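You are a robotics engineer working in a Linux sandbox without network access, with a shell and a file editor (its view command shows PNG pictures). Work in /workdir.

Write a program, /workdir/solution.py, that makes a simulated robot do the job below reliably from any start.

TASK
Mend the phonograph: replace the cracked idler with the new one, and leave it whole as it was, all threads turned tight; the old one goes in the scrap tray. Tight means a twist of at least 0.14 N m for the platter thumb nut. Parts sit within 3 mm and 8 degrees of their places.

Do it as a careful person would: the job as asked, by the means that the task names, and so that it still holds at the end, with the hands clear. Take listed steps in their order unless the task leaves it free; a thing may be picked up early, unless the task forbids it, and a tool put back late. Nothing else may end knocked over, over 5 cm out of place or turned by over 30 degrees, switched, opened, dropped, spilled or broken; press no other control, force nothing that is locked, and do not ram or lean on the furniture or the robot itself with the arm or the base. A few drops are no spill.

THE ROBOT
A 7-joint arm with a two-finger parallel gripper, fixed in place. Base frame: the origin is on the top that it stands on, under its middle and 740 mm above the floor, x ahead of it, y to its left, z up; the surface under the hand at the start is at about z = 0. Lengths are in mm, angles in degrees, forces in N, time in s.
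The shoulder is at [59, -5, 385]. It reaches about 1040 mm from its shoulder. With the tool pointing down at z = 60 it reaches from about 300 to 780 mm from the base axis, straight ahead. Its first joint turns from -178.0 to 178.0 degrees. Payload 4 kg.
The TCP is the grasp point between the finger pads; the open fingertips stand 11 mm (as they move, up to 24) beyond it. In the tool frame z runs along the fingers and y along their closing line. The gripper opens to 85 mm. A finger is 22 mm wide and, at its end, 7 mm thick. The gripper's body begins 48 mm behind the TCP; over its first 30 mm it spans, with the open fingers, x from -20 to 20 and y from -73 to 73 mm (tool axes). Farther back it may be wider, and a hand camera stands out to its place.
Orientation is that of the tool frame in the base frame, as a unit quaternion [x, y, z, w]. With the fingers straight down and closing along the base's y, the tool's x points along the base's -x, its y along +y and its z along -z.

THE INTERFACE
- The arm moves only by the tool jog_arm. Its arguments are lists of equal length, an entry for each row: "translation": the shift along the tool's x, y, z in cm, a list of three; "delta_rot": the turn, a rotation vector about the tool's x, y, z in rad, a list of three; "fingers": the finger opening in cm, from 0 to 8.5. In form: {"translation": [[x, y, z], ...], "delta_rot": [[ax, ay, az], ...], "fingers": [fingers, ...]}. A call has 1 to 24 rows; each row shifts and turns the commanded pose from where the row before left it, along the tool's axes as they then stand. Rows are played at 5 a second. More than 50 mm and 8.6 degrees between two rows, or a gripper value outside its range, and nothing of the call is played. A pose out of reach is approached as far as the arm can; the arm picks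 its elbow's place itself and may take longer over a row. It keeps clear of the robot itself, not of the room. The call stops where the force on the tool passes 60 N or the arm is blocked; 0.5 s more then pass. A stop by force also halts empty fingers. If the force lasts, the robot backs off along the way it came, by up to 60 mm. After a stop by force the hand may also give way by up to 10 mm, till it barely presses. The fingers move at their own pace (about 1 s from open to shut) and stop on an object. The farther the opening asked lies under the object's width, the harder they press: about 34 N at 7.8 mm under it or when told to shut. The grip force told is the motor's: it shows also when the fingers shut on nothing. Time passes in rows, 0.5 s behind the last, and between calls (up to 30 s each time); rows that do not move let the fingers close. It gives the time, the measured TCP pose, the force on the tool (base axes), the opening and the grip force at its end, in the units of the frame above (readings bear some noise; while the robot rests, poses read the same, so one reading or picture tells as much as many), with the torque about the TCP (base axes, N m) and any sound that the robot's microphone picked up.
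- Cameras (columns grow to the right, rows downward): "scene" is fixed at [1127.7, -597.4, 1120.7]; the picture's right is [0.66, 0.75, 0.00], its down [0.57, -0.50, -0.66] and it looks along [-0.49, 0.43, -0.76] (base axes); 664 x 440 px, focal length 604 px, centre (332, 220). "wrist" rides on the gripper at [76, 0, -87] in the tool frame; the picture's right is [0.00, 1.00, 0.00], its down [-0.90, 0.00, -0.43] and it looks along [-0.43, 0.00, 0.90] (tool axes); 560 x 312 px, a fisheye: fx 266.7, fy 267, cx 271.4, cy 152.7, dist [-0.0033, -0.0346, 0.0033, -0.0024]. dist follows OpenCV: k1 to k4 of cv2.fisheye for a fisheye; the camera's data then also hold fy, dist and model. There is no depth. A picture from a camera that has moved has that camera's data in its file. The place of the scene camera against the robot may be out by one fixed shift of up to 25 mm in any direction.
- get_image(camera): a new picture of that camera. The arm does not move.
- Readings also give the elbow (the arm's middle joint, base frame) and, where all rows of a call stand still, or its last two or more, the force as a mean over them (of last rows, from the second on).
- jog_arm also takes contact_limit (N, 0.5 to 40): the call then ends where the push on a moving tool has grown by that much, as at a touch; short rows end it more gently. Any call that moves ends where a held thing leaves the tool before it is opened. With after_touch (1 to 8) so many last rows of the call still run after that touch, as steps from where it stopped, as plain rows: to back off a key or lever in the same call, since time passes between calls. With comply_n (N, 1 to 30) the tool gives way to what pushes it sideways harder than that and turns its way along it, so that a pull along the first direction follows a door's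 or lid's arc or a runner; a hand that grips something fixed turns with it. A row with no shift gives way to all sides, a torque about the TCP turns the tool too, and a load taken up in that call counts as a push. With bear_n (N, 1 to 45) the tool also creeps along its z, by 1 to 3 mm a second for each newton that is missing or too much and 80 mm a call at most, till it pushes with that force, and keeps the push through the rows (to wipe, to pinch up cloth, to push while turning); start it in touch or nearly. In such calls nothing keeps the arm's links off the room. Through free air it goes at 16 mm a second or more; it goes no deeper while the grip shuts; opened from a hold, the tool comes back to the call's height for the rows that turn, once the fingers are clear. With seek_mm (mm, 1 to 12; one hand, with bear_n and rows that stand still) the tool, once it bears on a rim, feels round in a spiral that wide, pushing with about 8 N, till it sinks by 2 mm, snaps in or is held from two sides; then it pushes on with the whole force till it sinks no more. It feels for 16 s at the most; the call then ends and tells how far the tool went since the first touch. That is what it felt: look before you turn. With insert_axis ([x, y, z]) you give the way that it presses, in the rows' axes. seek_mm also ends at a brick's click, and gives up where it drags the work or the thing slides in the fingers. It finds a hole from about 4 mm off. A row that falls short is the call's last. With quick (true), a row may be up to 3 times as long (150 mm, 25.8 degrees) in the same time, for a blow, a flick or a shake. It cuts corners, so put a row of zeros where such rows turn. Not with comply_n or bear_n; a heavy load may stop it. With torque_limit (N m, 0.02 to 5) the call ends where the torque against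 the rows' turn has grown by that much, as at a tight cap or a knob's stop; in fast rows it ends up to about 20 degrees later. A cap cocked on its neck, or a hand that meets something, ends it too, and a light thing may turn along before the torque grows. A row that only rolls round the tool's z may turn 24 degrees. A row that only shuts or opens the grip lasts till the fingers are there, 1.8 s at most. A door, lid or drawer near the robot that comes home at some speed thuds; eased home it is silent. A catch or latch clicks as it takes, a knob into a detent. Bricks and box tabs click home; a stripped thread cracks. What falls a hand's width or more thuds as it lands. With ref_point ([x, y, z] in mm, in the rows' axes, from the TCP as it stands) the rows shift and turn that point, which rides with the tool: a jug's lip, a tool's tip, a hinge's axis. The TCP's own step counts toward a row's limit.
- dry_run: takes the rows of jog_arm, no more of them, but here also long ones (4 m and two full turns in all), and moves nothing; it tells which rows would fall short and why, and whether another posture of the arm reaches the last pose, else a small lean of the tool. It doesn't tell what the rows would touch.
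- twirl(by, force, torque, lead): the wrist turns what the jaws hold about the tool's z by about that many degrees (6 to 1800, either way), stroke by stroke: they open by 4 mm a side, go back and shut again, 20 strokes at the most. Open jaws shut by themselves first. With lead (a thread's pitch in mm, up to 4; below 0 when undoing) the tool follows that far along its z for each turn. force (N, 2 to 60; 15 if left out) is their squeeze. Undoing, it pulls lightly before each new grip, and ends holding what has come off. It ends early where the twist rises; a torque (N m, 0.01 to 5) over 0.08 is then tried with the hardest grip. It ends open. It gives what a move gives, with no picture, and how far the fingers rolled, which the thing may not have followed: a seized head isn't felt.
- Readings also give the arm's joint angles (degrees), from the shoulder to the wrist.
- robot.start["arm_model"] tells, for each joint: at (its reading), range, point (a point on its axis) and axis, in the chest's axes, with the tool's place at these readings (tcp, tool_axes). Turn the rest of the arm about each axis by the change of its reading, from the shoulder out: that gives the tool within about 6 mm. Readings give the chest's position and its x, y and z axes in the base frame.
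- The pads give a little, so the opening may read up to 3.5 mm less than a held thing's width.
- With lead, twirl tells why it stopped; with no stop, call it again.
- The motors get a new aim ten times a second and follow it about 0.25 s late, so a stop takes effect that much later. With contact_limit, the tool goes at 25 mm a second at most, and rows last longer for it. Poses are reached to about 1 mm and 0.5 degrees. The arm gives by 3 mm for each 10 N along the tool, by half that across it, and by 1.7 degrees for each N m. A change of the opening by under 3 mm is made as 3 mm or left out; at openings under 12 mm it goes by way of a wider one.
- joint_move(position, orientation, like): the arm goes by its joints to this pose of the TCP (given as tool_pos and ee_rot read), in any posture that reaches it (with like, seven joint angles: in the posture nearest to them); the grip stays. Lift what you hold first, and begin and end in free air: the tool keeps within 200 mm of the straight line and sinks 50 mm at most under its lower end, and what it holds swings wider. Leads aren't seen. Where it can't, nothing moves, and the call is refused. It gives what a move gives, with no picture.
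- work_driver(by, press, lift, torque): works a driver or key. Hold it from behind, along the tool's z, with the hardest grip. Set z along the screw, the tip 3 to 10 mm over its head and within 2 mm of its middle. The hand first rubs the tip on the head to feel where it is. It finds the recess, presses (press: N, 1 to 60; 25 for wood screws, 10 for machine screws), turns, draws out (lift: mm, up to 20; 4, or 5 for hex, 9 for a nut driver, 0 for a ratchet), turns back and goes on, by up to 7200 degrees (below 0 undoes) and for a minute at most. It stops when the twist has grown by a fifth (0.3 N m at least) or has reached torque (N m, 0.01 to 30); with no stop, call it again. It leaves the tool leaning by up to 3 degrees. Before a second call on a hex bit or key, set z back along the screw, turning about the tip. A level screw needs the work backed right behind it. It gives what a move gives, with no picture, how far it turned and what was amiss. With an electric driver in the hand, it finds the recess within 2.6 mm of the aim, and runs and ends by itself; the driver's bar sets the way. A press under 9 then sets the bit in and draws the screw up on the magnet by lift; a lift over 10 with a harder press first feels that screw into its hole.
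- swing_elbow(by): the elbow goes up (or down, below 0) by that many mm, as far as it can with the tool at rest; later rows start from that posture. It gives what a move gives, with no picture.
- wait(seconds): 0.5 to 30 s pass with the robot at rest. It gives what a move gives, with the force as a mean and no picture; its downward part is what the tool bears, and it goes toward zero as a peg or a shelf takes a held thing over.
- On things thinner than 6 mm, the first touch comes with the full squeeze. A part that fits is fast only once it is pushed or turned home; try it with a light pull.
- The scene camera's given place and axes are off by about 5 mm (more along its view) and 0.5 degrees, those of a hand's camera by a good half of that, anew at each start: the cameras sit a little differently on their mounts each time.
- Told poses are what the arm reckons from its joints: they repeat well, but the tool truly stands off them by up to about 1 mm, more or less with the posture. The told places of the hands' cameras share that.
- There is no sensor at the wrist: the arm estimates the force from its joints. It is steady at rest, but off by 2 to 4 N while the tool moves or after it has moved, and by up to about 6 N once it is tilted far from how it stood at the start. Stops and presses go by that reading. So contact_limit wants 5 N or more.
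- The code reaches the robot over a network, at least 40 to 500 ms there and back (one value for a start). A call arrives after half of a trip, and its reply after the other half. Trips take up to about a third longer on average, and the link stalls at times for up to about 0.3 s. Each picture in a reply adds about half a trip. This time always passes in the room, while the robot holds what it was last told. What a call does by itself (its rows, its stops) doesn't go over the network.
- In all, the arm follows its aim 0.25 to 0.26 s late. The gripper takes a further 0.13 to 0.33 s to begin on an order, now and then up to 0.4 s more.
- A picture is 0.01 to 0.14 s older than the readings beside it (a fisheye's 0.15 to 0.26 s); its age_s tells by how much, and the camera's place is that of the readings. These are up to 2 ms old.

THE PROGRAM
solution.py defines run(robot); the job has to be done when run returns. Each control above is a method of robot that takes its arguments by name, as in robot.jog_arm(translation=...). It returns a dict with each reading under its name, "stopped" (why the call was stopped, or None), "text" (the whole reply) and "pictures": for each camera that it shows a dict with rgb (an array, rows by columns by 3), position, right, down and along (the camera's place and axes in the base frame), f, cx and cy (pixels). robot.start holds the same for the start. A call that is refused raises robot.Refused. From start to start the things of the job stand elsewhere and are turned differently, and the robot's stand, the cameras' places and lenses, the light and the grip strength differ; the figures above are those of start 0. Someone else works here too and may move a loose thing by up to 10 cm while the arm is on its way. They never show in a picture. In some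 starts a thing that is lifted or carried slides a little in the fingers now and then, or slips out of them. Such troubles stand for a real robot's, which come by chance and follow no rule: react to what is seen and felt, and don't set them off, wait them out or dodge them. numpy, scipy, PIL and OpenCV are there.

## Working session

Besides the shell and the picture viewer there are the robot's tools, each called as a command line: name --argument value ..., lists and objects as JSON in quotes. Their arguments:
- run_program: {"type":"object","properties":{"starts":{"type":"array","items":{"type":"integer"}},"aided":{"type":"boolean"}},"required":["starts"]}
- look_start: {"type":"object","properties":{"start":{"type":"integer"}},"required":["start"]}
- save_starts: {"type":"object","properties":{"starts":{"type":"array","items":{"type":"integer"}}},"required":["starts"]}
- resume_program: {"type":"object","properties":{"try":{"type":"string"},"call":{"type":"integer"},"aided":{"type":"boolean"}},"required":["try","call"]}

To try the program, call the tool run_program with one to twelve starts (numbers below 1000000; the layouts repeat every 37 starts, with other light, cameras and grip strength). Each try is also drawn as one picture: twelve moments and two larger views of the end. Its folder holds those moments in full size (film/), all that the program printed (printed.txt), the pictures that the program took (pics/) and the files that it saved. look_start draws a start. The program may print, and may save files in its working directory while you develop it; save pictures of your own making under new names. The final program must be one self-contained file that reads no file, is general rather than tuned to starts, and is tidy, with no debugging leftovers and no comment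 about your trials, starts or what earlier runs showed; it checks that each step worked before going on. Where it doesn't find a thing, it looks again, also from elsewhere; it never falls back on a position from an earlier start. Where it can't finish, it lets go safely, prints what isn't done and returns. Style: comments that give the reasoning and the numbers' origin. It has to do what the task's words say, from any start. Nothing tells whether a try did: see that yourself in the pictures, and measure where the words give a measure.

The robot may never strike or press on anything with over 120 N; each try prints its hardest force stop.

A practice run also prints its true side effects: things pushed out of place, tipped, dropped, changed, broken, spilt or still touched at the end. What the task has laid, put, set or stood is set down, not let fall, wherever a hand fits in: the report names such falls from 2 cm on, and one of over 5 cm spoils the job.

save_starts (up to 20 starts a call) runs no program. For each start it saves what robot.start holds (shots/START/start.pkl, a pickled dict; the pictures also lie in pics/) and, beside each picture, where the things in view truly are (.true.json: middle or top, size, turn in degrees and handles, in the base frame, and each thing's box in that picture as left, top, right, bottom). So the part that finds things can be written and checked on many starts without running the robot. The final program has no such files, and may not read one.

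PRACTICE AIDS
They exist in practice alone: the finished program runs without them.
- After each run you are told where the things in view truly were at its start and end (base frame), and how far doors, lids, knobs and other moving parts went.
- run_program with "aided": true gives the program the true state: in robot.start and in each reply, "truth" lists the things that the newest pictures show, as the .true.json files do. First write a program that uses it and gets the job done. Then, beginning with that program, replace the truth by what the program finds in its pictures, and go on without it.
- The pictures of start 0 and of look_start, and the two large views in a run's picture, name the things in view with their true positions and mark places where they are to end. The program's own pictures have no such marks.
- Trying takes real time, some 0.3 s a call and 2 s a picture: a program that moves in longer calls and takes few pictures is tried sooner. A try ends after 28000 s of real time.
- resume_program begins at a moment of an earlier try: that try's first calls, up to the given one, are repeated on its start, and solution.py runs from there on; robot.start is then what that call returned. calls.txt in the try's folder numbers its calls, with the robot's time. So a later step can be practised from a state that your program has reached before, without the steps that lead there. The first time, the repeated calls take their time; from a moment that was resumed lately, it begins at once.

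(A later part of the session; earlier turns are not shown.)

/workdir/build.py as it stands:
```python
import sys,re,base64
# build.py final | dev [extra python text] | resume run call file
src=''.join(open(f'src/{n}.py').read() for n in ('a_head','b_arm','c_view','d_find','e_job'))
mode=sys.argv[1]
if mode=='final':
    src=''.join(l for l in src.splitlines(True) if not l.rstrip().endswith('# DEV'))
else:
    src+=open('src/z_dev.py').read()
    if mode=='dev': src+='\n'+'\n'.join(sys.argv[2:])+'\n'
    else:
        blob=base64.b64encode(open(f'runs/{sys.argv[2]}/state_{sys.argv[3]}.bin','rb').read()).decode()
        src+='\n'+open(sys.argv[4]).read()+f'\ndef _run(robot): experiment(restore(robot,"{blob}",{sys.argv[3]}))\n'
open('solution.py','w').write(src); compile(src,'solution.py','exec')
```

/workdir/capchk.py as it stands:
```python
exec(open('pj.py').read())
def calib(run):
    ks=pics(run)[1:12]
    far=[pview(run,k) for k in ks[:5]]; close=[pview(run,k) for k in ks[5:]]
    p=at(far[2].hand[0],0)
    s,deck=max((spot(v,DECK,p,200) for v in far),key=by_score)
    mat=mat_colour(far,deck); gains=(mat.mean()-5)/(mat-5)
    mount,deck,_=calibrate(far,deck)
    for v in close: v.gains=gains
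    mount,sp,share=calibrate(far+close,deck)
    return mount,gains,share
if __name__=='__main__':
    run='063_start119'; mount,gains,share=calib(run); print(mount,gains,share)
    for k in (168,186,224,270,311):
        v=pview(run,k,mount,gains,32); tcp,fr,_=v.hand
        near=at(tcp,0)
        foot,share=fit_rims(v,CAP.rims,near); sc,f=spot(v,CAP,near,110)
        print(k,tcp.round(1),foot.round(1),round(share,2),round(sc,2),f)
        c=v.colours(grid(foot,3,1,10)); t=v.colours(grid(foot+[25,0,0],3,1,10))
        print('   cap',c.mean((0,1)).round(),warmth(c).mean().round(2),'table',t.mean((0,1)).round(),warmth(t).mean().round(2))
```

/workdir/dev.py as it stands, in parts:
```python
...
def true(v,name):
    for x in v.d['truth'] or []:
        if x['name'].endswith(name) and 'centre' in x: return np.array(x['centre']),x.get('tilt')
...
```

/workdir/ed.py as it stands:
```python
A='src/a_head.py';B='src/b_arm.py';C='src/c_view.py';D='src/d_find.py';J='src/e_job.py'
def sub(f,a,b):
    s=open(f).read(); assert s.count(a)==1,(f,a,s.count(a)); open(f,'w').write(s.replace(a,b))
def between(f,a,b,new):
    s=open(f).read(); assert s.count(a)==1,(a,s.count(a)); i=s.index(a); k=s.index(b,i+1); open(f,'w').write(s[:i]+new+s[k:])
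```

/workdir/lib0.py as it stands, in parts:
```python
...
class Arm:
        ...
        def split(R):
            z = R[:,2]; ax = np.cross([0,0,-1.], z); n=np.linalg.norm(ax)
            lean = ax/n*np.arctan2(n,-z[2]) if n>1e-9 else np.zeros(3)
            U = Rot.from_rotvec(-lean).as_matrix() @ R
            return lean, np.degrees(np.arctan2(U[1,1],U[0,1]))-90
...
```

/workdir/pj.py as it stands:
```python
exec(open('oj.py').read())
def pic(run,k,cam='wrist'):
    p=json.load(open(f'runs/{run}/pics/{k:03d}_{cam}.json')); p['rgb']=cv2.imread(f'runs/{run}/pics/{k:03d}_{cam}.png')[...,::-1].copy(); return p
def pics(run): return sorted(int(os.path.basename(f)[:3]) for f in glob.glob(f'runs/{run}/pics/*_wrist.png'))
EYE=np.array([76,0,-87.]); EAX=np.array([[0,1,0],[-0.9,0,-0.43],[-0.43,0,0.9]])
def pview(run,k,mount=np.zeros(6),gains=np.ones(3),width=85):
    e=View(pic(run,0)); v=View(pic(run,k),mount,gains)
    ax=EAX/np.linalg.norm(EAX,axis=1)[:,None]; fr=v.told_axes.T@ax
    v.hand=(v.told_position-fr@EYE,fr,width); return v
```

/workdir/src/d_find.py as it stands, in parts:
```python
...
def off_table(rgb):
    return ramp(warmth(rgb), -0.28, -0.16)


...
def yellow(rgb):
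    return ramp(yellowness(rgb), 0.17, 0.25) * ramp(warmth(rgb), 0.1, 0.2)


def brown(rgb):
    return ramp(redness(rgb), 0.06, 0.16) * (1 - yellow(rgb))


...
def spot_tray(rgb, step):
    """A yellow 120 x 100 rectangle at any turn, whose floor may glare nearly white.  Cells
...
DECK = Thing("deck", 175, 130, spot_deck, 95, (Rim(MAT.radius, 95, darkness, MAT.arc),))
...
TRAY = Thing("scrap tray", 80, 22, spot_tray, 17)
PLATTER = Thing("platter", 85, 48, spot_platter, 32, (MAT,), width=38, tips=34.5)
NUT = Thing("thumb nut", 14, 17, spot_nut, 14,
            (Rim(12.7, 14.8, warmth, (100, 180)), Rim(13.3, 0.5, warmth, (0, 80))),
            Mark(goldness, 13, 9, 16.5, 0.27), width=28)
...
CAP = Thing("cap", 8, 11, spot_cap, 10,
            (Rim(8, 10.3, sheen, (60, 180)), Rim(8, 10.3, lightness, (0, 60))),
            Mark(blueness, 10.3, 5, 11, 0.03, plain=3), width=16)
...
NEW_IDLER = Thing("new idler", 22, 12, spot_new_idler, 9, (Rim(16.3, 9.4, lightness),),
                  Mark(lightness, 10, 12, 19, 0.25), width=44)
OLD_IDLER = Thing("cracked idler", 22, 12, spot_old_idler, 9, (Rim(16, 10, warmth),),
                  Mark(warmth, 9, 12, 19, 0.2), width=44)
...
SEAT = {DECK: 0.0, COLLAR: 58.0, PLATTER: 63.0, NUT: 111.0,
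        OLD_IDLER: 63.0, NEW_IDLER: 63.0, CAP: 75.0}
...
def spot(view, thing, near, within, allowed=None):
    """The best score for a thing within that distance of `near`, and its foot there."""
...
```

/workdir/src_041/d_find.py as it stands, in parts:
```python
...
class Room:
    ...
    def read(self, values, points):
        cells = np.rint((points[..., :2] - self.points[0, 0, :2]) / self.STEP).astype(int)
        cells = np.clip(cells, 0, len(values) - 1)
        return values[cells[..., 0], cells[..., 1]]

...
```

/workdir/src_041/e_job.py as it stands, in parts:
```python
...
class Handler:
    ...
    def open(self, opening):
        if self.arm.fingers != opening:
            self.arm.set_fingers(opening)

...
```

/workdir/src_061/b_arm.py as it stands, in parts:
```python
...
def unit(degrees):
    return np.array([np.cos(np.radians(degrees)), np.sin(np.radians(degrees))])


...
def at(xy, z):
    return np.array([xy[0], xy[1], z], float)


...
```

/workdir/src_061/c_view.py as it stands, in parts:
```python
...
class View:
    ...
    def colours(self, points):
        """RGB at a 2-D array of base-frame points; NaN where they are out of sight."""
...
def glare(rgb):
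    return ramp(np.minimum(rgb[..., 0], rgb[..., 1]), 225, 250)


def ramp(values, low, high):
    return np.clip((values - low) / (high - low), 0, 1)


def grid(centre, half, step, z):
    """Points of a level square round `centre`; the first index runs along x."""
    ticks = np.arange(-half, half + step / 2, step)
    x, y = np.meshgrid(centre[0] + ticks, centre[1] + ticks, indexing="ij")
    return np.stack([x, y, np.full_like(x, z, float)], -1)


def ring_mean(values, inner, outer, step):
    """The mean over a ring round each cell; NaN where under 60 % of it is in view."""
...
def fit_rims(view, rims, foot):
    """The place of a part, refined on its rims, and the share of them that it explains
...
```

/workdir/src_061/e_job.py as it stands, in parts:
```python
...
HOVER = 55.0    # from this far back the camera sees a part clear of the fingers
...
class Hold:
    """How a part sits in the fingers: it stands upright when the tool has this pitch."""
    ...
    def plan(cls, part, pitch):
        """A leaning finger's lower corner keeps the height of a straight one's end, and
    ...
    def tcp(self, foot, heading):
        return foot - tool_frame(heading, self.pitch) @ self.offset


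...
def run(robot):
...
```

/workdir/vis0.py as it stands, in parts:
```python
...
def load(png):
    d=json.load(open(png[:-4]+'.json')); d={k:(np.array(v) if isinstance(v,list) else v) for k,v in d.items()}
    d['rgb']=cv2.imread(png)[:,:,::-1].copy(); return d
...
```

View /workdir/tr.png

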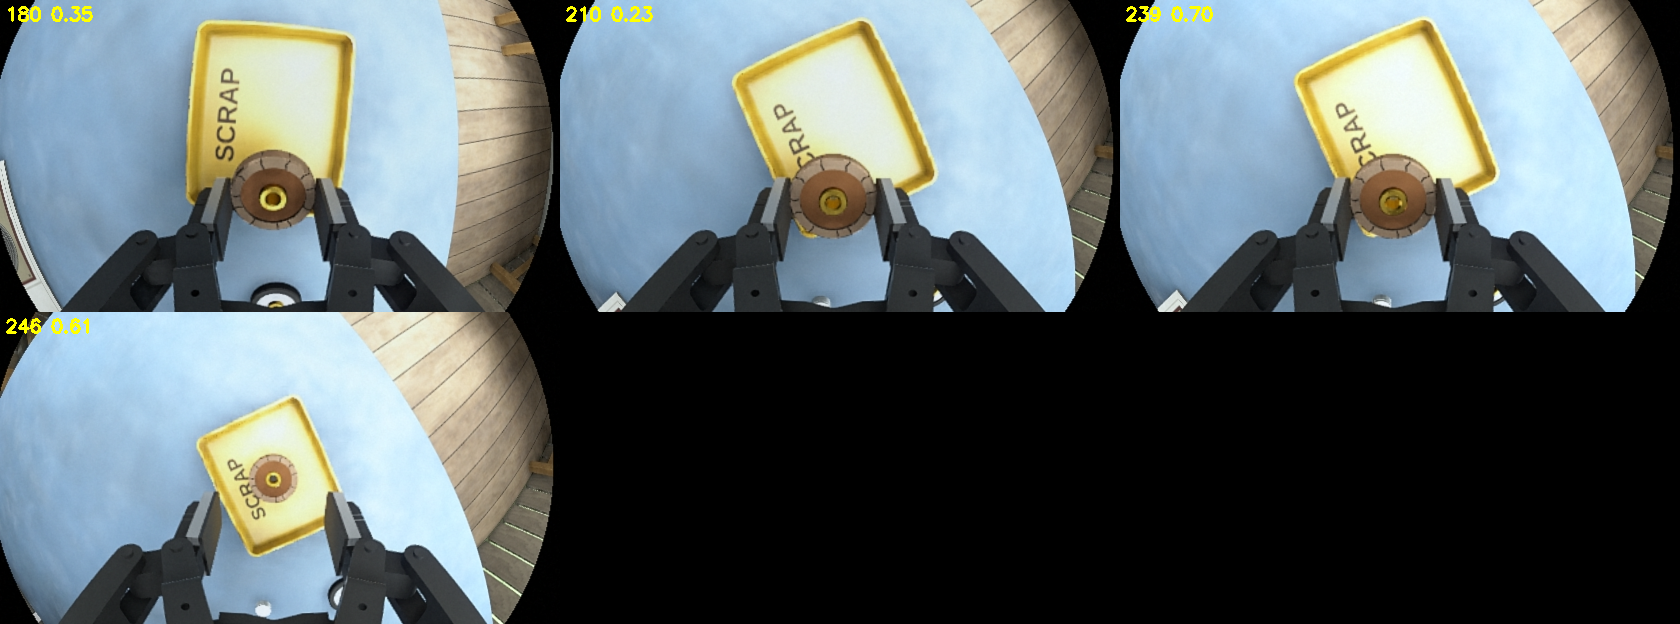

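```bash
cd /workdir && ls shots | tr '\n' ' '; ls shots/0 shots/0/pics; python - <<'E'
import cv2,numpy as np,json,glob
i=cv2.imread('runs/064_start133/pics/210_wrist.png')[...,::-1]
for x in range(190,380,12): print(x,i[100,x],end='; ')
f=glob.glob('shots/0/**/*.true.json',recursive=True)[0]; print(open(f).read()[:900])
E
```

```text
0 1 10 11 12 13 14 15 16 17 18 19 2 20 21 22 23 24 25 26 27 28 29 3 30 31 32 33 34 35 36 4 5 6 7 8 9 shots/0:
pics
start.pkl

shots/0/pics:
000_scene.json
000_scene.png
000_scene.true.json
000_wrist.json
000_wrist.png
000_wrist.true.json
190 [201 167  58]; 202 [227 231 179]; 214 [229 238 196]; 226 [228 237 204]; 238 [227 236 215]; 250 [227 236 223]; 262 [227 235 227]; 274 [229 237 234]; 286 [229 238 233]; 298 [227 236 229]; 310 [228 235 226]; 322 [228 236 212]; 334 [195 163  60]; 346 [223 208 116]; 358 [172 202 226]; 370 [184 214 237]; {"time_s": 0.0, "things": [{"name": "phonograph deck", "centre": [387.0, -48.0, 61.0], "size": [280.0, 210.0, 121.0], "yaw": -4.0, "tilt": 0, "foot_top_z": [0.0, 121.0], "box": [319, -53, 481, 126]}, {"name": "new idler", "centre": [731.0, -88.0, 6.0], "size": [44.0, 44.0, 12.0], "yaw": 80.0, "tilt": 0, "foot_top_z": [0.0, 12.0], "box": [343, 189, 361, 208]}, {"name": "phonograph platter", "centre": [357.0, -46.0, 87.0], "size": [170.0, 170.0, 48.0], "yaw": -4.0, "tilt": 0, "foot_top_z": [63.0, 111.0], "box": [351, -39, 468, 85]}, {"name": "platter thumb nut", "centre": [357.0, -46.0, 120.0], "size": [28.0, 28.0, 17.0], "yaw": -4.0, "tilt": 0, "foot_top_z": [111.0, 128.0], "box": [414, 12, 438, 37]}, {"name": "scrap tray", "top": [742.0, 46.0, 4.0], "size": [106.0, 86.0], "yaw": 76.0}]}
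```

```bash
cd /workdir && cat > tr2.py <<'E'
exec(open('capchk.py').read().split("if __name__")[0])
import dataclasses
from multiprocessing import Pool
def truth(run):
    n=int(run.split('start')[1])%37
    for f in glob.glob(f'shots/{n}/pics/*.true.json'):
        for t in json.load(open(f))['things']:
            if t['name']=='scrap tray': return at(t.get('top',t.get('centre')),0)
def one(run):
    try: mount,gains,share=calib(run)
    except Exception: return None
    T=truth(run)
    if share<0.8 or T is None: return None
    white=np.max([np.percentile(pic(run,k)['rgb'].reshape(-1,3),99.9,axis=0) for k in pics(run)[::3]],axis=0)
    ks=pics(run); near=[]; far=[]
    for k in ks[1:]:
        v=pview(run,k,mount,gains,44); tcp=v.hand[0]
        if np.linalg.norm(tcp[:2]-T[:2])<70 and 60<tcp[2]<160: near.append(k)
        if tcp[2]>370 and k<60: far.append(k)
    return dict(run=run,mount=mount,gains=gains,T=T,white=white,near=near,far=far)
if __name__=='__main__':
    runs=[r[5:] for r in sorted(glob.glob('runs/0[2-6]*_start*')) if os.path.exists(r+'/pics/000_wrist.png')]
    with Pool(2) as p: D=[d for d in p.map(one,runs) if d]
    pickle.dump(D,open('tr.pkl','wb')); print(len(D))
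    W=np.array([d['white'] for d in D]); print(np.percentile(W,[0,2,10,50,90],axis=0), np.percentile(W[:,:2].min(1),[0,2,10,25,50]))
E
time OMP_NUM_THREADS=1 python tr2.py; sed -n '/^def spot_tray/,/^@data/p' src/d_find.py
```

```text
236
[[198.  191.  185. ]
 [241.7 239.4 231.4]
 [255.  255.  253. ]
 [255.  255.  255. ]
 [255.  255.  255. ]] [191.  239.4 255.  255.  255. ]
def spot_tray(rgb, step):
    """A yellow 120 x 100 rectangle at any turn, whose floor may glare nearly white.  Cells
    out of sight or behind the cracked idler count for nothing, so the edges that do show
    fix its place."""
    tray = np.maximum(yellow(rgb), glare(rgb))
    votes = np.nan_to_num(tray - (1 - tray) * (1 - brown(rgb))).astype(np.float32)
    cells = grid((0, 0), 80, step, 0)[..., :2]
    shapes = [ramp(abs(cells @ unit(yaw)), 62, 58) * ramp(abs(cells @ unit(yaw + 90)), 52, 48)
              for yaw in range(0, 180, 10)]
    covered = np.max([cv2.filter2D(votes, -1, s / s.sum()) for s in shapes], axis=0)
    return 1.1 * covered - 2 * ring_mean(np.nan_to_num(tray), 90, 105, step)


@dataclass(frozen=True)
real	2m51.976s
user	4m51.312s
sys	0m20.782s
```

```bash
cd /workdir && cat > tr3.py <<'E'
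exec(open('pj.py').read())
import dataclasses
from multiprocessing import Pool
D=pickle.load(open('tr.pkl','rb'))
def pale(rgb): return ramp(np.minimum(rgb[...,0],rgb[...,1]),185,215)*off_table(rgb)
def cover(tray,rgb,step):
    votes = np.nan_to_num(tray - (1 - tray) * (1 - brown(rgb))).astype(np.float32)
    cells = grid((0, 0), 80, step, 0)[..., :2]
    shapes = [ramp(abs(cells @ unit(yaw)), 62, 58) * ramp(abs(cells @ unit(yaw + 90)), 52, 48) for yaw in range(0, 180, 10)]
    return np.max([cv2.filter2D(votes, -1, s / s.sum()) for s in shapes], axis=0)
def sA(rgb,step):
    """floor counts where yellow walls lie round it"""
    y=yellow(rgb); walled=ramp(ring_mean(np.nan_to_num(y),0,65,step),0.08,0.16)
    tray=np.maximum(y,pale(rgb)*walled)
    return 1.1*cover(tray,rgb,step)-2*ring_mean(np.nan_to_num(tray),90,105,step)
def sB(rgb,step):
    y=yellow(rgb); tray=np.maximum(y,pale(rgb))
    return 1.1*cover(tray,rgb,step)*ramp(ring_mean(np.nan_to_num(y),0,75,step),0.08,0.16)-2*ring_mean(np.nan_to_num(tray),90,105,step)
def sC(rgb,step):
    """whatever yellow encloses"""
    y=yellow(rgb); n=2*int(40/step)+1
    closed=ndimage.grey_closing(np.nan_to_num(y),n)
    tray=np.maximum(y,np.maximum(glare(rgb),closed*pale(rgb)))
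    return 1.1*cover(tray,rgb,step)-2*ring_mean(np.nan_to_num(tray),90,105,step)
VAR={'old':TRAY,**{n:dataclasses.replace(TRAY,spot=f) for n,f in dict(A=sA,B=sB,C=sC).items()}}
def one(d):
    out=[]
    for k in d['near']:
        v=pview(d['run'],k,d['mount'],d['gains'],44 if pview(d['run'],k).hand[0][2]<110 else 53)
        out.append((d['run'],k,{n:(s,np.linalg.norm(f-d['T'])) for n,t in VAR.items() for s,f in [spot(v,t,d['T'],130)]}))
    return out
if __name__=='__main__':
    print([(d['run'],d['white']) for d in D if d['white'][:2].min()<250])
    with Pool(2) as p: N=sum(p.map(one,[d for d in D if d['run']>'036']),[])
    pickle.dump(N,open('tr3.pkl','wb'))
    for n in VAR:
        print(n,len(N),'score',np.sort([x[2][n][0] for x in N])[:16].round(2),'median',np.median([x[2][n][0] for x in N]).round(2),'err',np.sort([x[2][n][1] for x in N])[-10:].round())
    for x in sorted(N,key=lambda x:x[2]['old'][0])[:20]: print(x[0],x[1],{n:(round(float(a),2),round(b)) for n,(a,b) in x[2].items()})
E
time OMP_NUM_THREADS=1 python tr3.py
```

```text
[('023_start1', array([247., 246., 244.])), ('023_start3', array([198., 191., 185.])), ('027_start3', array([201., 202., 200.])), ('029_start38', array([242., 240., 234.])), ('029_start48', array([241., 238., 230.])), ('043_start3', array([205., 209., 208.])), ('057_start195', array([247., 247., 247.])), ('063_start119', array([255., 246., 239.])), ('063_start125', array([240., 235., 234.])), ('064_start138', array([253., 244., 232.])), ('064_start141', array([255., 241., 228.]))]
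old 297 score [0.23 0.35 0.66 0.66 0.7  0.7  0.7  0.72 0.73 0.74 0.75 0.77 0.77 0.79
 0.8  0.8 ] median 0.89 err [12. 20. 21. 23. 25. 25. 25. 26. 28. 29.]
A 297 score [0.66 0.7  0.7  0.73 0.74 0.74 0.75 0.75 0.76 0.76 0.77 0.78 0.79 0.79
 0.8  0.81] median 0.89 err [12. 20. 21. 23. 25. 25. 25. 28. 28. 28.]
B 297 score [0.25 0.49 0.6  0.65 0.66 0.7  0.7  0.71 0.73 0.73 0.74 0.75 0.77 0.77
 0.77 0.77] median 0.89 err [20. 21. 23. 25. 25. 25. 25. 28. 28. 29.]
C 297 score [0.66 0.7  0.7  0.72 0.74 0.74 0.75 0.77 0.77 0.77 0.77 0.78 0.79 0.8
 0.8  0.8 ] median 0.89 err [12. 20. 21. 23. 25. 25. 25. 26. 28. 29.]
064_start133 210 {'old': (0.23, 2), 'A': (0.75, 2), 'B': (0.65, 2), 'C': (0.77, 2)}
064_start133 180 {'old': (0.35, 2), 'A': (0.78, 2), 'B': (0.6, 2), 'C': (0.77, 2)}
043_start12 198 {'old': (0.66, 3), 'A': (0.66, 3), 'B': (0.66, 3), 'C': (0.66, 3)}
064_start133 246 {'old': (0.66, 2), 'A': (0.85, 2), 'B': (0.25, 25), 'C': (0.84, 2)}
043_start6 354 {'old': (0.7, 2), 'A': (0.7, 2), 'B': (0.7, 2), 'C': (0.7, 2)}
064_start133 239 {'old': (0.7, 2), 'A': (0.76, 2), 'B': (0.49, 3), 'C': (0.78, 2)}
036_start15 305 {'old': (0.7, 4), 'A': (0.7, 4), 'B': (0.7, 4), 'C': (0.7, 4)}
040_start29 313 {'old': (0.72, 29), 'A': (0.73, 28), 'B': (0.71, 29), 'C': (0.72, 29)}
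043_start6 467 {'old': (0.73, 21), 'A': (0.74, 21), 'B': (0.74, 21), 'C': (0.74, 21)}
040_start29 288 {'old': (0.74, 28), 'A': (0.74, 28), 'B': (0.73, 28), 'C': (0.74, 28)}
043_start6 443 {'old': (0.75, 4), 'A': (0.75, 4), 'B': (0.75, 4), 'C': (0.75, 4)}
040_start29 216 {'old': (0.77, 3), 'A': (0.77, 3), 'B': (0.77, 3), 'C': (0.77, 3)}
048_start83 203 {'old': (0.77, 1), 'A': (0.82, 2), 'B': (0.77, 1), 'C': (0.77, 1)}
062_start106 195 {'old': (0.79, 2), 'A': (0.79, 2), 'B': (0.79, 2), 'C': (0.79, 2)}
063_start120 178 {'old': (0.8, 1), 'A': (0.85, 1), 'B': (0.79, 4), 'C': (0.8, 1)}
040_start29 264 {'old': (0.8, 26), 'A': (0.79, 28), 'B': (0.78, 28), 'C': (0.8, 26)}
041_start59 184 {'old': (0.8, 1), 'A': (0.81, 1), 'B': (0.81, 1), 'C': (0.8, 1)}
064_start143 197 {'old': (0.81, 1), 'A': (0.81, 1), 'B': (0.81, 1), 'C': (0.81, 1)}
041_start69 199 {'old': (0.81, 1), 'A': (0.81, 1), 'B': (0.81, 1), 'C': (0.81, 1)}
043_start9 223 {'old': (0.81, 2), 'A': (0.85, 2), 'B': (0.81, 2), 'C': (0.81, 2)}
real	0m36.302s
user	1m7.724s
sys	0m2.642s
```

```bash
cd /workdir && cat > tr4.py <<'E'
exec(open('tr3.py').read().split("def one")[0])
def one(d):
    out={}
    for n in ('old','A'):
        true,false=0,0
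        for k in d['far']:
            v=pview(d['run'],k,d['mount'],d['gains']); step=4.
            P=grid((450,0),700,step,17); s=ndimage.gaussian_filter(np.maximum(np.nan_to_num(VAR[n].spot(v.colours(P),step)),0),0.7)
            r=np.linalg.norm(P[...,:2]-d['T'][:2],axis=-1)
            true=max(true,s[r<15].max()); false=max(false,s[r>70].max())
        out[n]=(true,false)
    return d['run'],out
if __name__=='__main__':
    with Pool(2) as p: N=p.map(one,[d for d in D if d['run']>'040'])
    for n in ('old','A'):
        print(n,len(N),'true',np.sort([x[1][n][0] for x in N])[:12].round(2),'false',np.sort([x[1][n][1] for x in N])[-12:].round(2))
    print(sorted(N,key=lambda x:-x[1]['A'][1])[:4]); print(sorted(N,key=lambda x:x[1]['A'][0])[:4])
E
time OMP_NUM_THREADS=1 python tr4.py
```

```text
old 142 true [0.77 0.93 0.98 0.99 0.99 0.99 1.   1.   1.   1.01 1.01 1.01] false [0.65 0.66 0.66 0.66 0.66 0.66 0.67 0.68 0.71 0.72 0.72 0.84]
A 142 true [0.87 0.87 1.01 1.01 1.01 1.01 1.01 1.01 1.01 1.01 1.02 1.02] false [0.48 0.49 0.49 0.49 0.5  0.51 0.55 0.56 0.56 0.56 0.57 0.62]
[('040_start29', {'old': (np.float32(1.0449443), np.float32(0.61466444)), 'A': (np.float32(1.0449454), np.float32(0.61511713))}), ('059_start88', {'old': (np.float32(1.0444177), np.float32(0.5707137)), 'A': (np.float32(1.0474546), np.float32(0.5707137))}), ('042_start73', {'old': (np.float32(1.0300381), np.float32(0.68300074)), 'A': (np.float32(1.0553697), np.float32(0.5649447))}), ('059_start92', {'old': (np.float32(1.0555809), np.float32(0.63218623)), 'A': (np.float32(1.0617467), np.float32(0.5580758))})]
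[('048_start74', {'old': (np.float32(0.9329823), np.float32(0.6271901)), 'A': (np.float32(0.8682443), np.float32(0.20152876))}), ('062_start111', {'old': (np.float32(0.99803346), np.float32(0.5595199)), 'A': (np.float32(0.8707678), np.float32(0.09881036))}), ('040_start26', {'old': (np.float32(1.005976), np.float32(0.11466777)), 'A': (np.float32(1.0061306), np.float32(0.115484305))}), ('064_start135', {'old': (np.float32(1.0009115), np.float32(0.6598414)), 'A': (np.float32(1.0063006), np.float32(0.15729935))})]
real	3m22.805s
user	6m22.148s
sys	0m14.200s
```

```bash
cd /workdir && python - <<'E'
exec(open('ed.py').read())
between(D,'def spot_tray(rgb, step):','    votes =','''def spot_tray(rgb, step):
    """A yellow 120 x 100 rectangle at any turn.  Its floor may glare nearly white, so pale
    cells count too where its walls are round them.  Cells out of sight or behind the cracked
    idler count for nothing, so the edges that do show fix its place."""
    pale = ramp(rgb[..., :2].min(-1), 185, 215) * off_table(rgb)
    walled = ramp(ring_mean(np.nan_to_num(yellow(rgb)), 0, 65, step), 0.08, 0.16)
    tray = np.maximum(yellow(rgb), pale * walled)
''')
E
grep -n "glare(" src/*.py
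cat > aud.py <<'E'
exec(open('pj.py').read())
from multiprocessing import Pool
D=pickle.load(open('tr.pkl','rb'))
def tru(run,name):
    n=int(run.split('start')[1])%37
    for f in glob.glob(f'shots/{n}/pics/*.true.json'):
        for t in json.load(open(f))['things']:
            if t['name']==name: return at(t['centre'],0)
def one(d):
    run=d['run']; out=[]; S=tru(run,'phonograph platter'); N=tru(run,'new idler')
    if S is None: return []
    V=lambda k,w: pview(run,k,d['mount'],d['gains'],w)
    far=[V(k,85) for k in d['far']]
    def survey(thing,T,views):
        true=false=0
        for v in views:
            step=float(np.clip(min(thing.radius/12,1000/60),1.5,4)); P=grid((520,50),560,step,thing.level)
            s=ndimage.gaussian_filter(np.maximum(np.nan_to_num(thing.spot(v.colours(P),step)),0),0.7)
            r=np.linalg.norm(P[...,:2]-T[:2],axis=-1); true=max(true,s[r<15].max()); false=max(false,s[(r>50)].max())
        return true,false
    out.append(('deck',run,0,*survey(DECK,S,far[:5])))
    if N is not None: out.append(('new idler survey',run,0,max(spot(v,NEW_IDLER,N,15)[0] for v in far),0))
    stud=None; pair=[]
    for k in pics(run)[12:]:
        v=V(k,60); tcp,fr,_=v.hand; pitch=np.degrees(np.arcsin(np.clip(fr[2,0],-1,1)))
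        foot=lambda t: tcp+HOVER*fr[:,2]+fr@Hold.plan(t,pitch).offset
        if np.linalg.norm(tcp-at(S,200))<4 and len(pair)<2:
            pair.append(spot(v,OLD_IDLER,at(S,63),85))
            if len(pair)==2: out.append(('find stud',run,k,max(p[0] for p in pair),0)); stud=max(pair,key=by_score)[1]
        elif any(np.linalg.norm(foot(t)-at(S,SEAT[t]))<5 for t in (NUT,PLATTER)):
            v=V(k,50); out.append(('deck hover',run,k,fit_rims(v,DECK.rims,S)[1],spot(v,DECK,S,110)[0]))
        elif stud is not None and any(np.linalg.norm(foot(t)-at(stud,SEAT[t]))<5 for t in (CAP,OLD_IDLER)):
            v=V(k,32 if foot(OLD_IDLER)[2]>68 else 60)
            t=max((OLD_IDLER,NEW_IDLER),key=lambda t:t is OLD_IDLER and spot(v,t,stud,20)[0]-0.35 or 0)
            out.append(('stud '+t.name,run,k,fit_rims(v,t.rims,stud)[1],spot(v,t,stud,110)[0]))
        elif abs(foot(PLATTER)[2])<3 and np.linalg.norm(tcp[:2]-S[:2])>150:
            v=V(k,54); f=at(foot(PLATTER),0); sh=fit_rims(v,PLATTER.rims,f)[1]; sc=spot(v,PLATTER,f,110)[0]
            if sh>0.3 or sc>0.4: out.append(('platter',run,k,sh,sc))
        elif k in d['near'] and tcp[2]>120:
            v=V(k,53); out.append(('in tray',run,k,spot(v,OLD_IDLER,at(d['T'],4),60)[0],0))
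    return out
if __name__=='__main__':
    with Pool(2) as p: N=sum(p.map(one,[d for d in D if d['run']>'040']),[])
    pickle.dump(N,open('aud.pkl','wb'))
    for kind in sorted({x[0] for x in N}):
        l=sorted([x for x in N if x[0]==kind],key=lambda x:x[3])
        print(kind,len(l),'second',np.percentile([x[4] for x in l],[0,2,50,98,100]).round(2))
        for x in l[:6]: print('    ',x[1],x[2],round(float(x[3]),2),round(float(x[4]),2))
E
time OMP_NUM_THREADS=1 python aud.py
```

```text
src/c_view.py:56:        gains = 1 + (self.gains - 1) * (1 - glare(rgb)[..., None])
src/c_view.py:94:def glare(rgb):
deck 142 second [0.   0.   0.05 0.28 0.28]
     059_start89 0 0.89 0.15
     062_start104 0 0.94 0.0
     042_start58 0 0.94 0.0
     062_start111 0 0.95 0.03
     063_start125 0 0.95 0.0
     048_start83 0 0.96 0.0
deck hover 586 second [0.   0.   0.54 0.75 0.83]
     048_start80 198 0.0 0.0
     048_start80 285 0.0 0.0
     048_start83 213 0.0 0.0
     048_start83 262 0.0 0.0
     057_start121 193 0.0 0.0
     057_start121 374 0.0 0.0
find stud 137 second [0. 0. 0. 0. 0.]
     063_start130 153 0.74 0.0
     063_start129 152 0.74 0.0
     062_start108 151 0.74 0.0
     040_start25 166 0.75 0.0
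     064_start140 150 0.75 0.0
     042_start71 177 0.75 0.0
in tray 133 second [0. 0. 0. 0. 0.]
     041_start53 228 0.96 0.0
     062_start108 187 0.96 0.0
     058_start10 231 0.96 0.0
     043_start30 276 0.97 0.0
     057_start195 188 0.97 0.0
     042_start67 185 0.97 0.0
new idler survey 142 second [0. 0. 0. 0. 0.]
     041_start61 0 0.77 0.0
     063_start125 0 0.87 0.0
     063_start119 0 0.88 0.0
     059_start96 0 0.92 0.0
     060_start96 0 0.92 0.0
     063_start129 0 0.93 0.0
platter 297 second [0.45 0.56 0.88 0.98 0.99]
     042_start62 240 0.0 0.59
     043_start26 386 0.0 0.74
     064_start136 234 0.0 0.89
     042_start67 235 0.13 0.94
     043_start14 298 0.14 0.98
     043_start21 243 0.18 0.48
stud cracked idler 282 second [0.76 0.78 0.9  0.94 0.97]
     059_start97 155 0.19 0.84
     057_start84 173 0.33 0.92
     057_start158 177 0.4 0.92
     061_start107 153 0.73 0.81
     042_start58 153 0.74 0.85
     043_start9 196 0.78 0.8
stud new idler 129 second [0.33 0.33 0.34 0.35 0.4 ]
     043_start4 368 0.98 0.34
     048_start75 203 0.98 0.34
     061_start101 204 0.98 0.34
     062_start114 215 0.98 0.34
     063_start123 199 0.98 0.34
     064_start142 204 0.98 0.34
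real	1m56.610s
user	3m29.889s
sys	0m13.157s
```

```bash
cd /workdir && python - <<'E'
import pickle,numpy as np
N=pickle.load(open('aud.pkl','rb'))
for kind in ('deck hover','platter','find stud','stud cracked idler'):
    l=sorted([x for x in N if x[0]==kind],key=lambda x:x[3])
    print(kind,np.percentile([x[3] for x in l],[5,10,25,50,100]).round(2))
    print('   ',[(x[1][:3]+'/'+x[1][9:],x[2],round(float(x[3]),2),round(float(x[4]),2)) for x in l if x[3]<(0.9 if kind!='find stud' else 0.75)][:90])
E
```

```text
deck hover [0.   0.15 0.29 0.97 1.  ]
    [('048/80', 198, 0.0, 0.0), ('048/80', 285, 0.0, 0.0), ('048/83', 213, 0.0, 0.0), ('048/83', 262, 0.0, 0.0), ('057/121', 193, 0.0, 0.0), ('057/121', 374, 0.0, 0.0), ('057/121', 545, 0.0, 0.0), ('057/121', 742, 0.0, 0.0), ('057/158', 195, 0.0, 0.0), ('058/10', 235, 0.0, 0.0), ('058/10', 301, 0.0, 0.0), ('058/121', 194, 0.0, 0.0), ('058/121', 264, 0.0, 0.0), ('058/23', 247, 0.0, 0.0), ('058/23', 297, 0.0, 0.0), ('059/87', 197, 0.0, 0.0), ('059/87', 281, 0.0, 0.0), ('059/88', 274, 0.0, 0.0), ('059/88', 349, 0.0, 0.0), ('059/92', 382, 0.0, 0.0), ('059/92', 432, 0.0, 0.0), ('059/92', 444, 0.0, 0.0), ('059/97', 258, 0.0, 0.0), ('059/97', 276, 0.0, 0.0), ('059/97', 295, 0.0, 0.0), ('059/97', 313, 0.0, 0.0), ('059/97', 334, 0.0, 0.0), ('059/97', 351, 0.0, 0.0), ('059/97', 369, 0.0, 0.0), ('060/88', 249, 0.0, 0.0), ('060/88', 261, 0.0, 0.0), ('060/88', 349, 0.0, 0.0), ('060/92', 204, 0.0, 0.0), ('060/92', 294, 0.0, 0.0), ('060/92', 310, 0.0, 0.0), ('060/96', 241, 0.0, 0.0), ('060/96', 291, 0.0, 0.0), ('062/106', 287, 0.0, 0.0), ('062/112', 340, 0.0, 0.0), ('062/112', 389, 0.0, 0.0), ('063/119', 337, 0.0, 0.0), ('063/128', 210, 0.0, 0.0), ('063/128', 257, 0.0, 0.0), ('063/130', 205, 0.0, 0.0), ('063/130', 231, 0.0, 0.0), ('063/130',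 319, 0.0, 0.0), ('064/133', 249, 0.0, 0.0), ('064/133', 299, 0.0, 0.0), ('064/140', 283, 0.0, 0.0), ('064/144', 201, 0.0, 0.0), ('064/144', 228, 0.0, 0.0), ('064/144', 319, 0.0, 0.0), ('064/145', 197, 0.0, 0.0), ('064/145', 288, 0.0, 0.0), ('059/92', 468, 0.13, 0.0), ('059/91', 242, 0.14, 0.0), ('057/121', 751, 0.15, 0.0), ('058/23', 306, 0.15, 0.0), ('040/35', 328, 0.15, 0.0), ('063/116', 244, 0.15, 0.0), ('059/97', 246, 0.17, 0.0), ('042/68', 251, 0.17, 0.0), ('062/113', 259, 0.17, 0.0), ('063/129', 241, 0.17, 0.0), ('048/80', 295, 0.19, 0.0), ('058/121', 274, 0.19, 0.0), ('059/94', 243, 0.19, 0.0), ('059/97', 378, 0.19, 0.0), ('061/124', 241, 0.19, 0.0), ('062/112', 398, 0.19, 0.0), ('059/97', 342, 0.2, 0.0), ('064/142', 244, 0.2, 0.0), ('064/143', 255, 0.2, 0.0), ('040/26', 514, 0.2, 0.0), ('040/31', 322, 0.2, 0.0), ('040/36', 350, 0.2, 0.0), ('042/64', 240, 0.2, 0.0), ('043/26', 460, 0.2, 0.0), ('061/127', 245, 0.2, 0.0), ('061/232', 261, 0.2, 0.0), ('063/123', 235, 0.2, 0.0), ('041/69', 259, 0.21, 0.0), ('043/1', 411, 0.21, 0.0), ('060/96', 301, 0.21, 0.0), ('040/34', 470, 0.22, 0.0), ('041/59', 250, 0.22, 0.0), ('048/76', 260, 0.22, 0.0), ('058/84', 263, 0.22, 0.0), ('064/136', 255, 0.22, 0.0), ('041/55', 244, 0.22, 0.0)]
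platter [0.95 0.96 0.98 1.   1.  ]
    [('042/62', 240, 0.0, 0.59), ('043/26', 386, 0.0, 0.74), ('064/136', 234, 0.0, 0.89), ('042/67', 235, 0.13, 0.94), ('043/14', 298, 0.14, 0.98), ('043/21', 243, 0.18, 0.48), ('048/81', 252, 0.2, 0.72), ('048/77', 244, 0.26, 0.97), ('040/34', 160, 0.28, 0.61), ('057/158', 270, 0.84, 0.57), ('057/158', 144, 0.88, 0.58)]
find stud [0.75 0.77 0.79 0.83 0.94]
    [('063/130', 153, 0.74, 0.0), ('063/129', 152, 0.74, 0.0), ('062/108', 151, 0.74, 0.0), ('040/25', 166, 0.75, 0.0), ('064/140', 150, 0.75, 0.0)]
stud cracked idler [0.81 0.83 0.88 0.93 1.  ]
    [('059/97', 155, 0.19, 0.84), ('057/84', 173, 0.33, 0.92), ('057/158', 177, 0.4, 0.92), ('061/107', 153, 0.73, 0.81), ('042/58', 153, 0.74, 0.85), ('043/9', 196, 0.78, 0.8), ('040/25', 170, 0.79, 0.8), ('040/27', 194, 0.79, 0.81), ('042/71', 180, 0.79, 0.78), ('043/21', 179, 0.8, 0.8), ('048/77', 151, 0.8, 0.8), ('061/118', 156, 0.8, 0.81), ('063/129', 157, 0.8, 0.8), ('064/144', 154, 0.8, 0.77), ('062/108', 154, 0.81, 0.78), ('064/140', 155, 0.81, 0.82), ('040/31', 183, 0.82, 0.83), ('042/73', 152, 0.82, 0.83), ('059/90', 156, 0.82, 0.79), ('063/129', 172, 0.82, 0.92), ('040/34', 199, 0.83, 0.83), ('040/35', 152, 0.83, 0.79), ('041/61', 152, 0.83, 0.8), ('043/26', 232, 0.83, 0.85), ('043/3', 153, 0.83, 0.8), ('043/4', 180, 0.83, 0.81), ('059/95', 155, 0.83, 0.82), ('061/100', 154, 0.83, 0.81), ('062/102', 157, 0.83, 0.83), ('063/128', 178, 0.83, 0.78), ('064/135', 154, 0.83, 0.83), ('064/139', 154, 0.83, 0.81), ('041/57', 154, 0.84, 0.83), ('042/63', 151, 0.84, 0.77), ('048/75', 151, 0.84, 0.77), ('059/86', 151, 0.84, 0.83), ('059/94', 156, 0.84, 0.8), ('060/96', 156, 0.84, 0.82), ('062/106', 152, 0.84, 0.81), ('064/133', 155, 0.84, 0.82), ('040/17', 221, 0.86, 0.79), ('040/31', 153, 0.86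, 0.77), ('040/32', 180, 0.86, 0.8), ('042/64', 152, 0.86, 0.82), ('043/14', 179, 0.86, 0.81), ('043/30', 152, 0.86, 0.79), ('048/83', 176, 0.86, 0.83), ('061/101', 155, 0.86, 0.83), ('061/124', 155, 0.86, 0.8), ('062/104', 155, 0.86, 0.81), ('063/120', 153, 0.86, 0.84), ('064/133', 172, 0.86, 0.92), ('042/65', 152, 0.87, 0.79), ('043/34', 152, 0.87, 0.84), ('048/79', 153, 0.87, 0.82), ('048/81', 152, 0.87, 0.82), ('057/7', 152, 0.87, 0.81), ('058/14', 153, 0.87, 0.82), ('059/92', 178, 0.87, 0.81), ('062/109', 154, 0.87, 0.84), ('062/112', 203, 0.87, 0.82), ('062/114', 154, 0.87, 0.82), ('063/117', 155, 0.87, 0.82), ('063/125', 155, 0.87, 0.82), ('063/130', 158, 0.87, 0.82), ('063/131', 155, 0.87, 0.82), ('040/20', 180, 0.88, 0.82), ('040/36', 153, 0.88, 0.82), ('041/59', 153, 0.88, 0.82), ('041/60', 167, 0.88, 0.82), ('042/62', 155, 0.88, 0.76), ('042/66', 151, 0.88, 0.83), ('048/80', 153, 0.88, 0.82), ('048/82', 152, 0.88, 0.83), ('058/23', 173, 0.88, 0.82), ('059/89', 153, 0.88, 0.83), ('060/92', 170, 0.88, 0.92), ('064/138', 154, 0.88, 0.84), ('040/25', 191, 0.89, 0.92), ('041/55', 172, 0.89, 0.93), ('041/57', 173, 0.89, 0.92), ('042/67', 152, 0.89, 0.8), ('043/26', 340, 0.89, 0.93), ('043/4', 200, 0.89, 0.94), ('048/81', 172, 0.89, 0.92), ('058/1', 153, 0.89, 0.81), ('058/16', 154, 0.89, 0.8), ('058/34', 154, 0.89, 0.84), ('062/111', 154, 0.89, 0.81), ('063/123', 168, 0.89, 0.91)]
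```

```bash
cd /workdir && python - <<'E'
import pickle
N=pickle.load(open('aud.pkl','rb'))
print([(x[1][:3]+'/'+x[1][9:],x[2],round(float(x[3]),2),round(float(x[4]),2)) for x in sorted(N,key=lambda x:x[3]) if x[0]=='deck hover' and 0.4<x[3]<0.9])
E
python build.py final && wc -l solution.py && diff final_064.py solution.py; awk 'length>100' solution.py | wc -l; python - <<'E'
exec(open('tr3.py').read().split("def pale")[0])
d=[d for d in D if d['run']=='064_start133'][0]
print([round(float(spot(pview(d['run'],k,d['mount'],d['gains'],44),TRAY,d['T'],130)[0]),2) for k in d['near']])
E
```

```text
[('063/128', 133, 0.8, 0.72), ('057/158', 131, 0.88, 0.47), ('048/75', 130, 0.88, 0.71), ('061/107', 257, 0.88, 0.61), ('062/104', 50, 0.88, 0.53), ('062/104', 250, 0.88, 0.54), ('040/17', 185, 0.89, 0.78), ('043/30', 392, 0.9, 0.5), ('048/82', 251, 0.9, 0.56), ('057/158', 49, 0.9, 0.55), ('043/4', 138, 0.9, 0.64), ('063/119', 354, 0.9, 0.57)]
1926 solution.py
493,496c493,498
<     """A yellow 120 x 100 rectangle at any turn, whose floor may glare nearly white.  Cells
<     out of sight or behind the cracked idler count for nothing, so the edges that do show
<     fix its place."""
<     tray = np.maximum(yellow(rgb), glare(rgb))
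---
>     """A yellow 120 x 100 rectangle at any turn.  Its floor may glare nearly white, so pale
>     cells count too where its walls are round them.  Cells out of sight or behind the cracked
>     idler count for nothing, so the edges that do show fix its place."""
>     pale = ramp(rgb[..., :2].min(-1), 185, 215) * off_table(rgb)
>     walled = ramp(ring_mean(np.nan_to_num(yellow(rgb)), 0, 65, step), 0.08, 0.16)
>     tray = np.maximum(yellow(rgb), pale * walled)
0
[0.78, 0.75, 0.76, 0.79]
```

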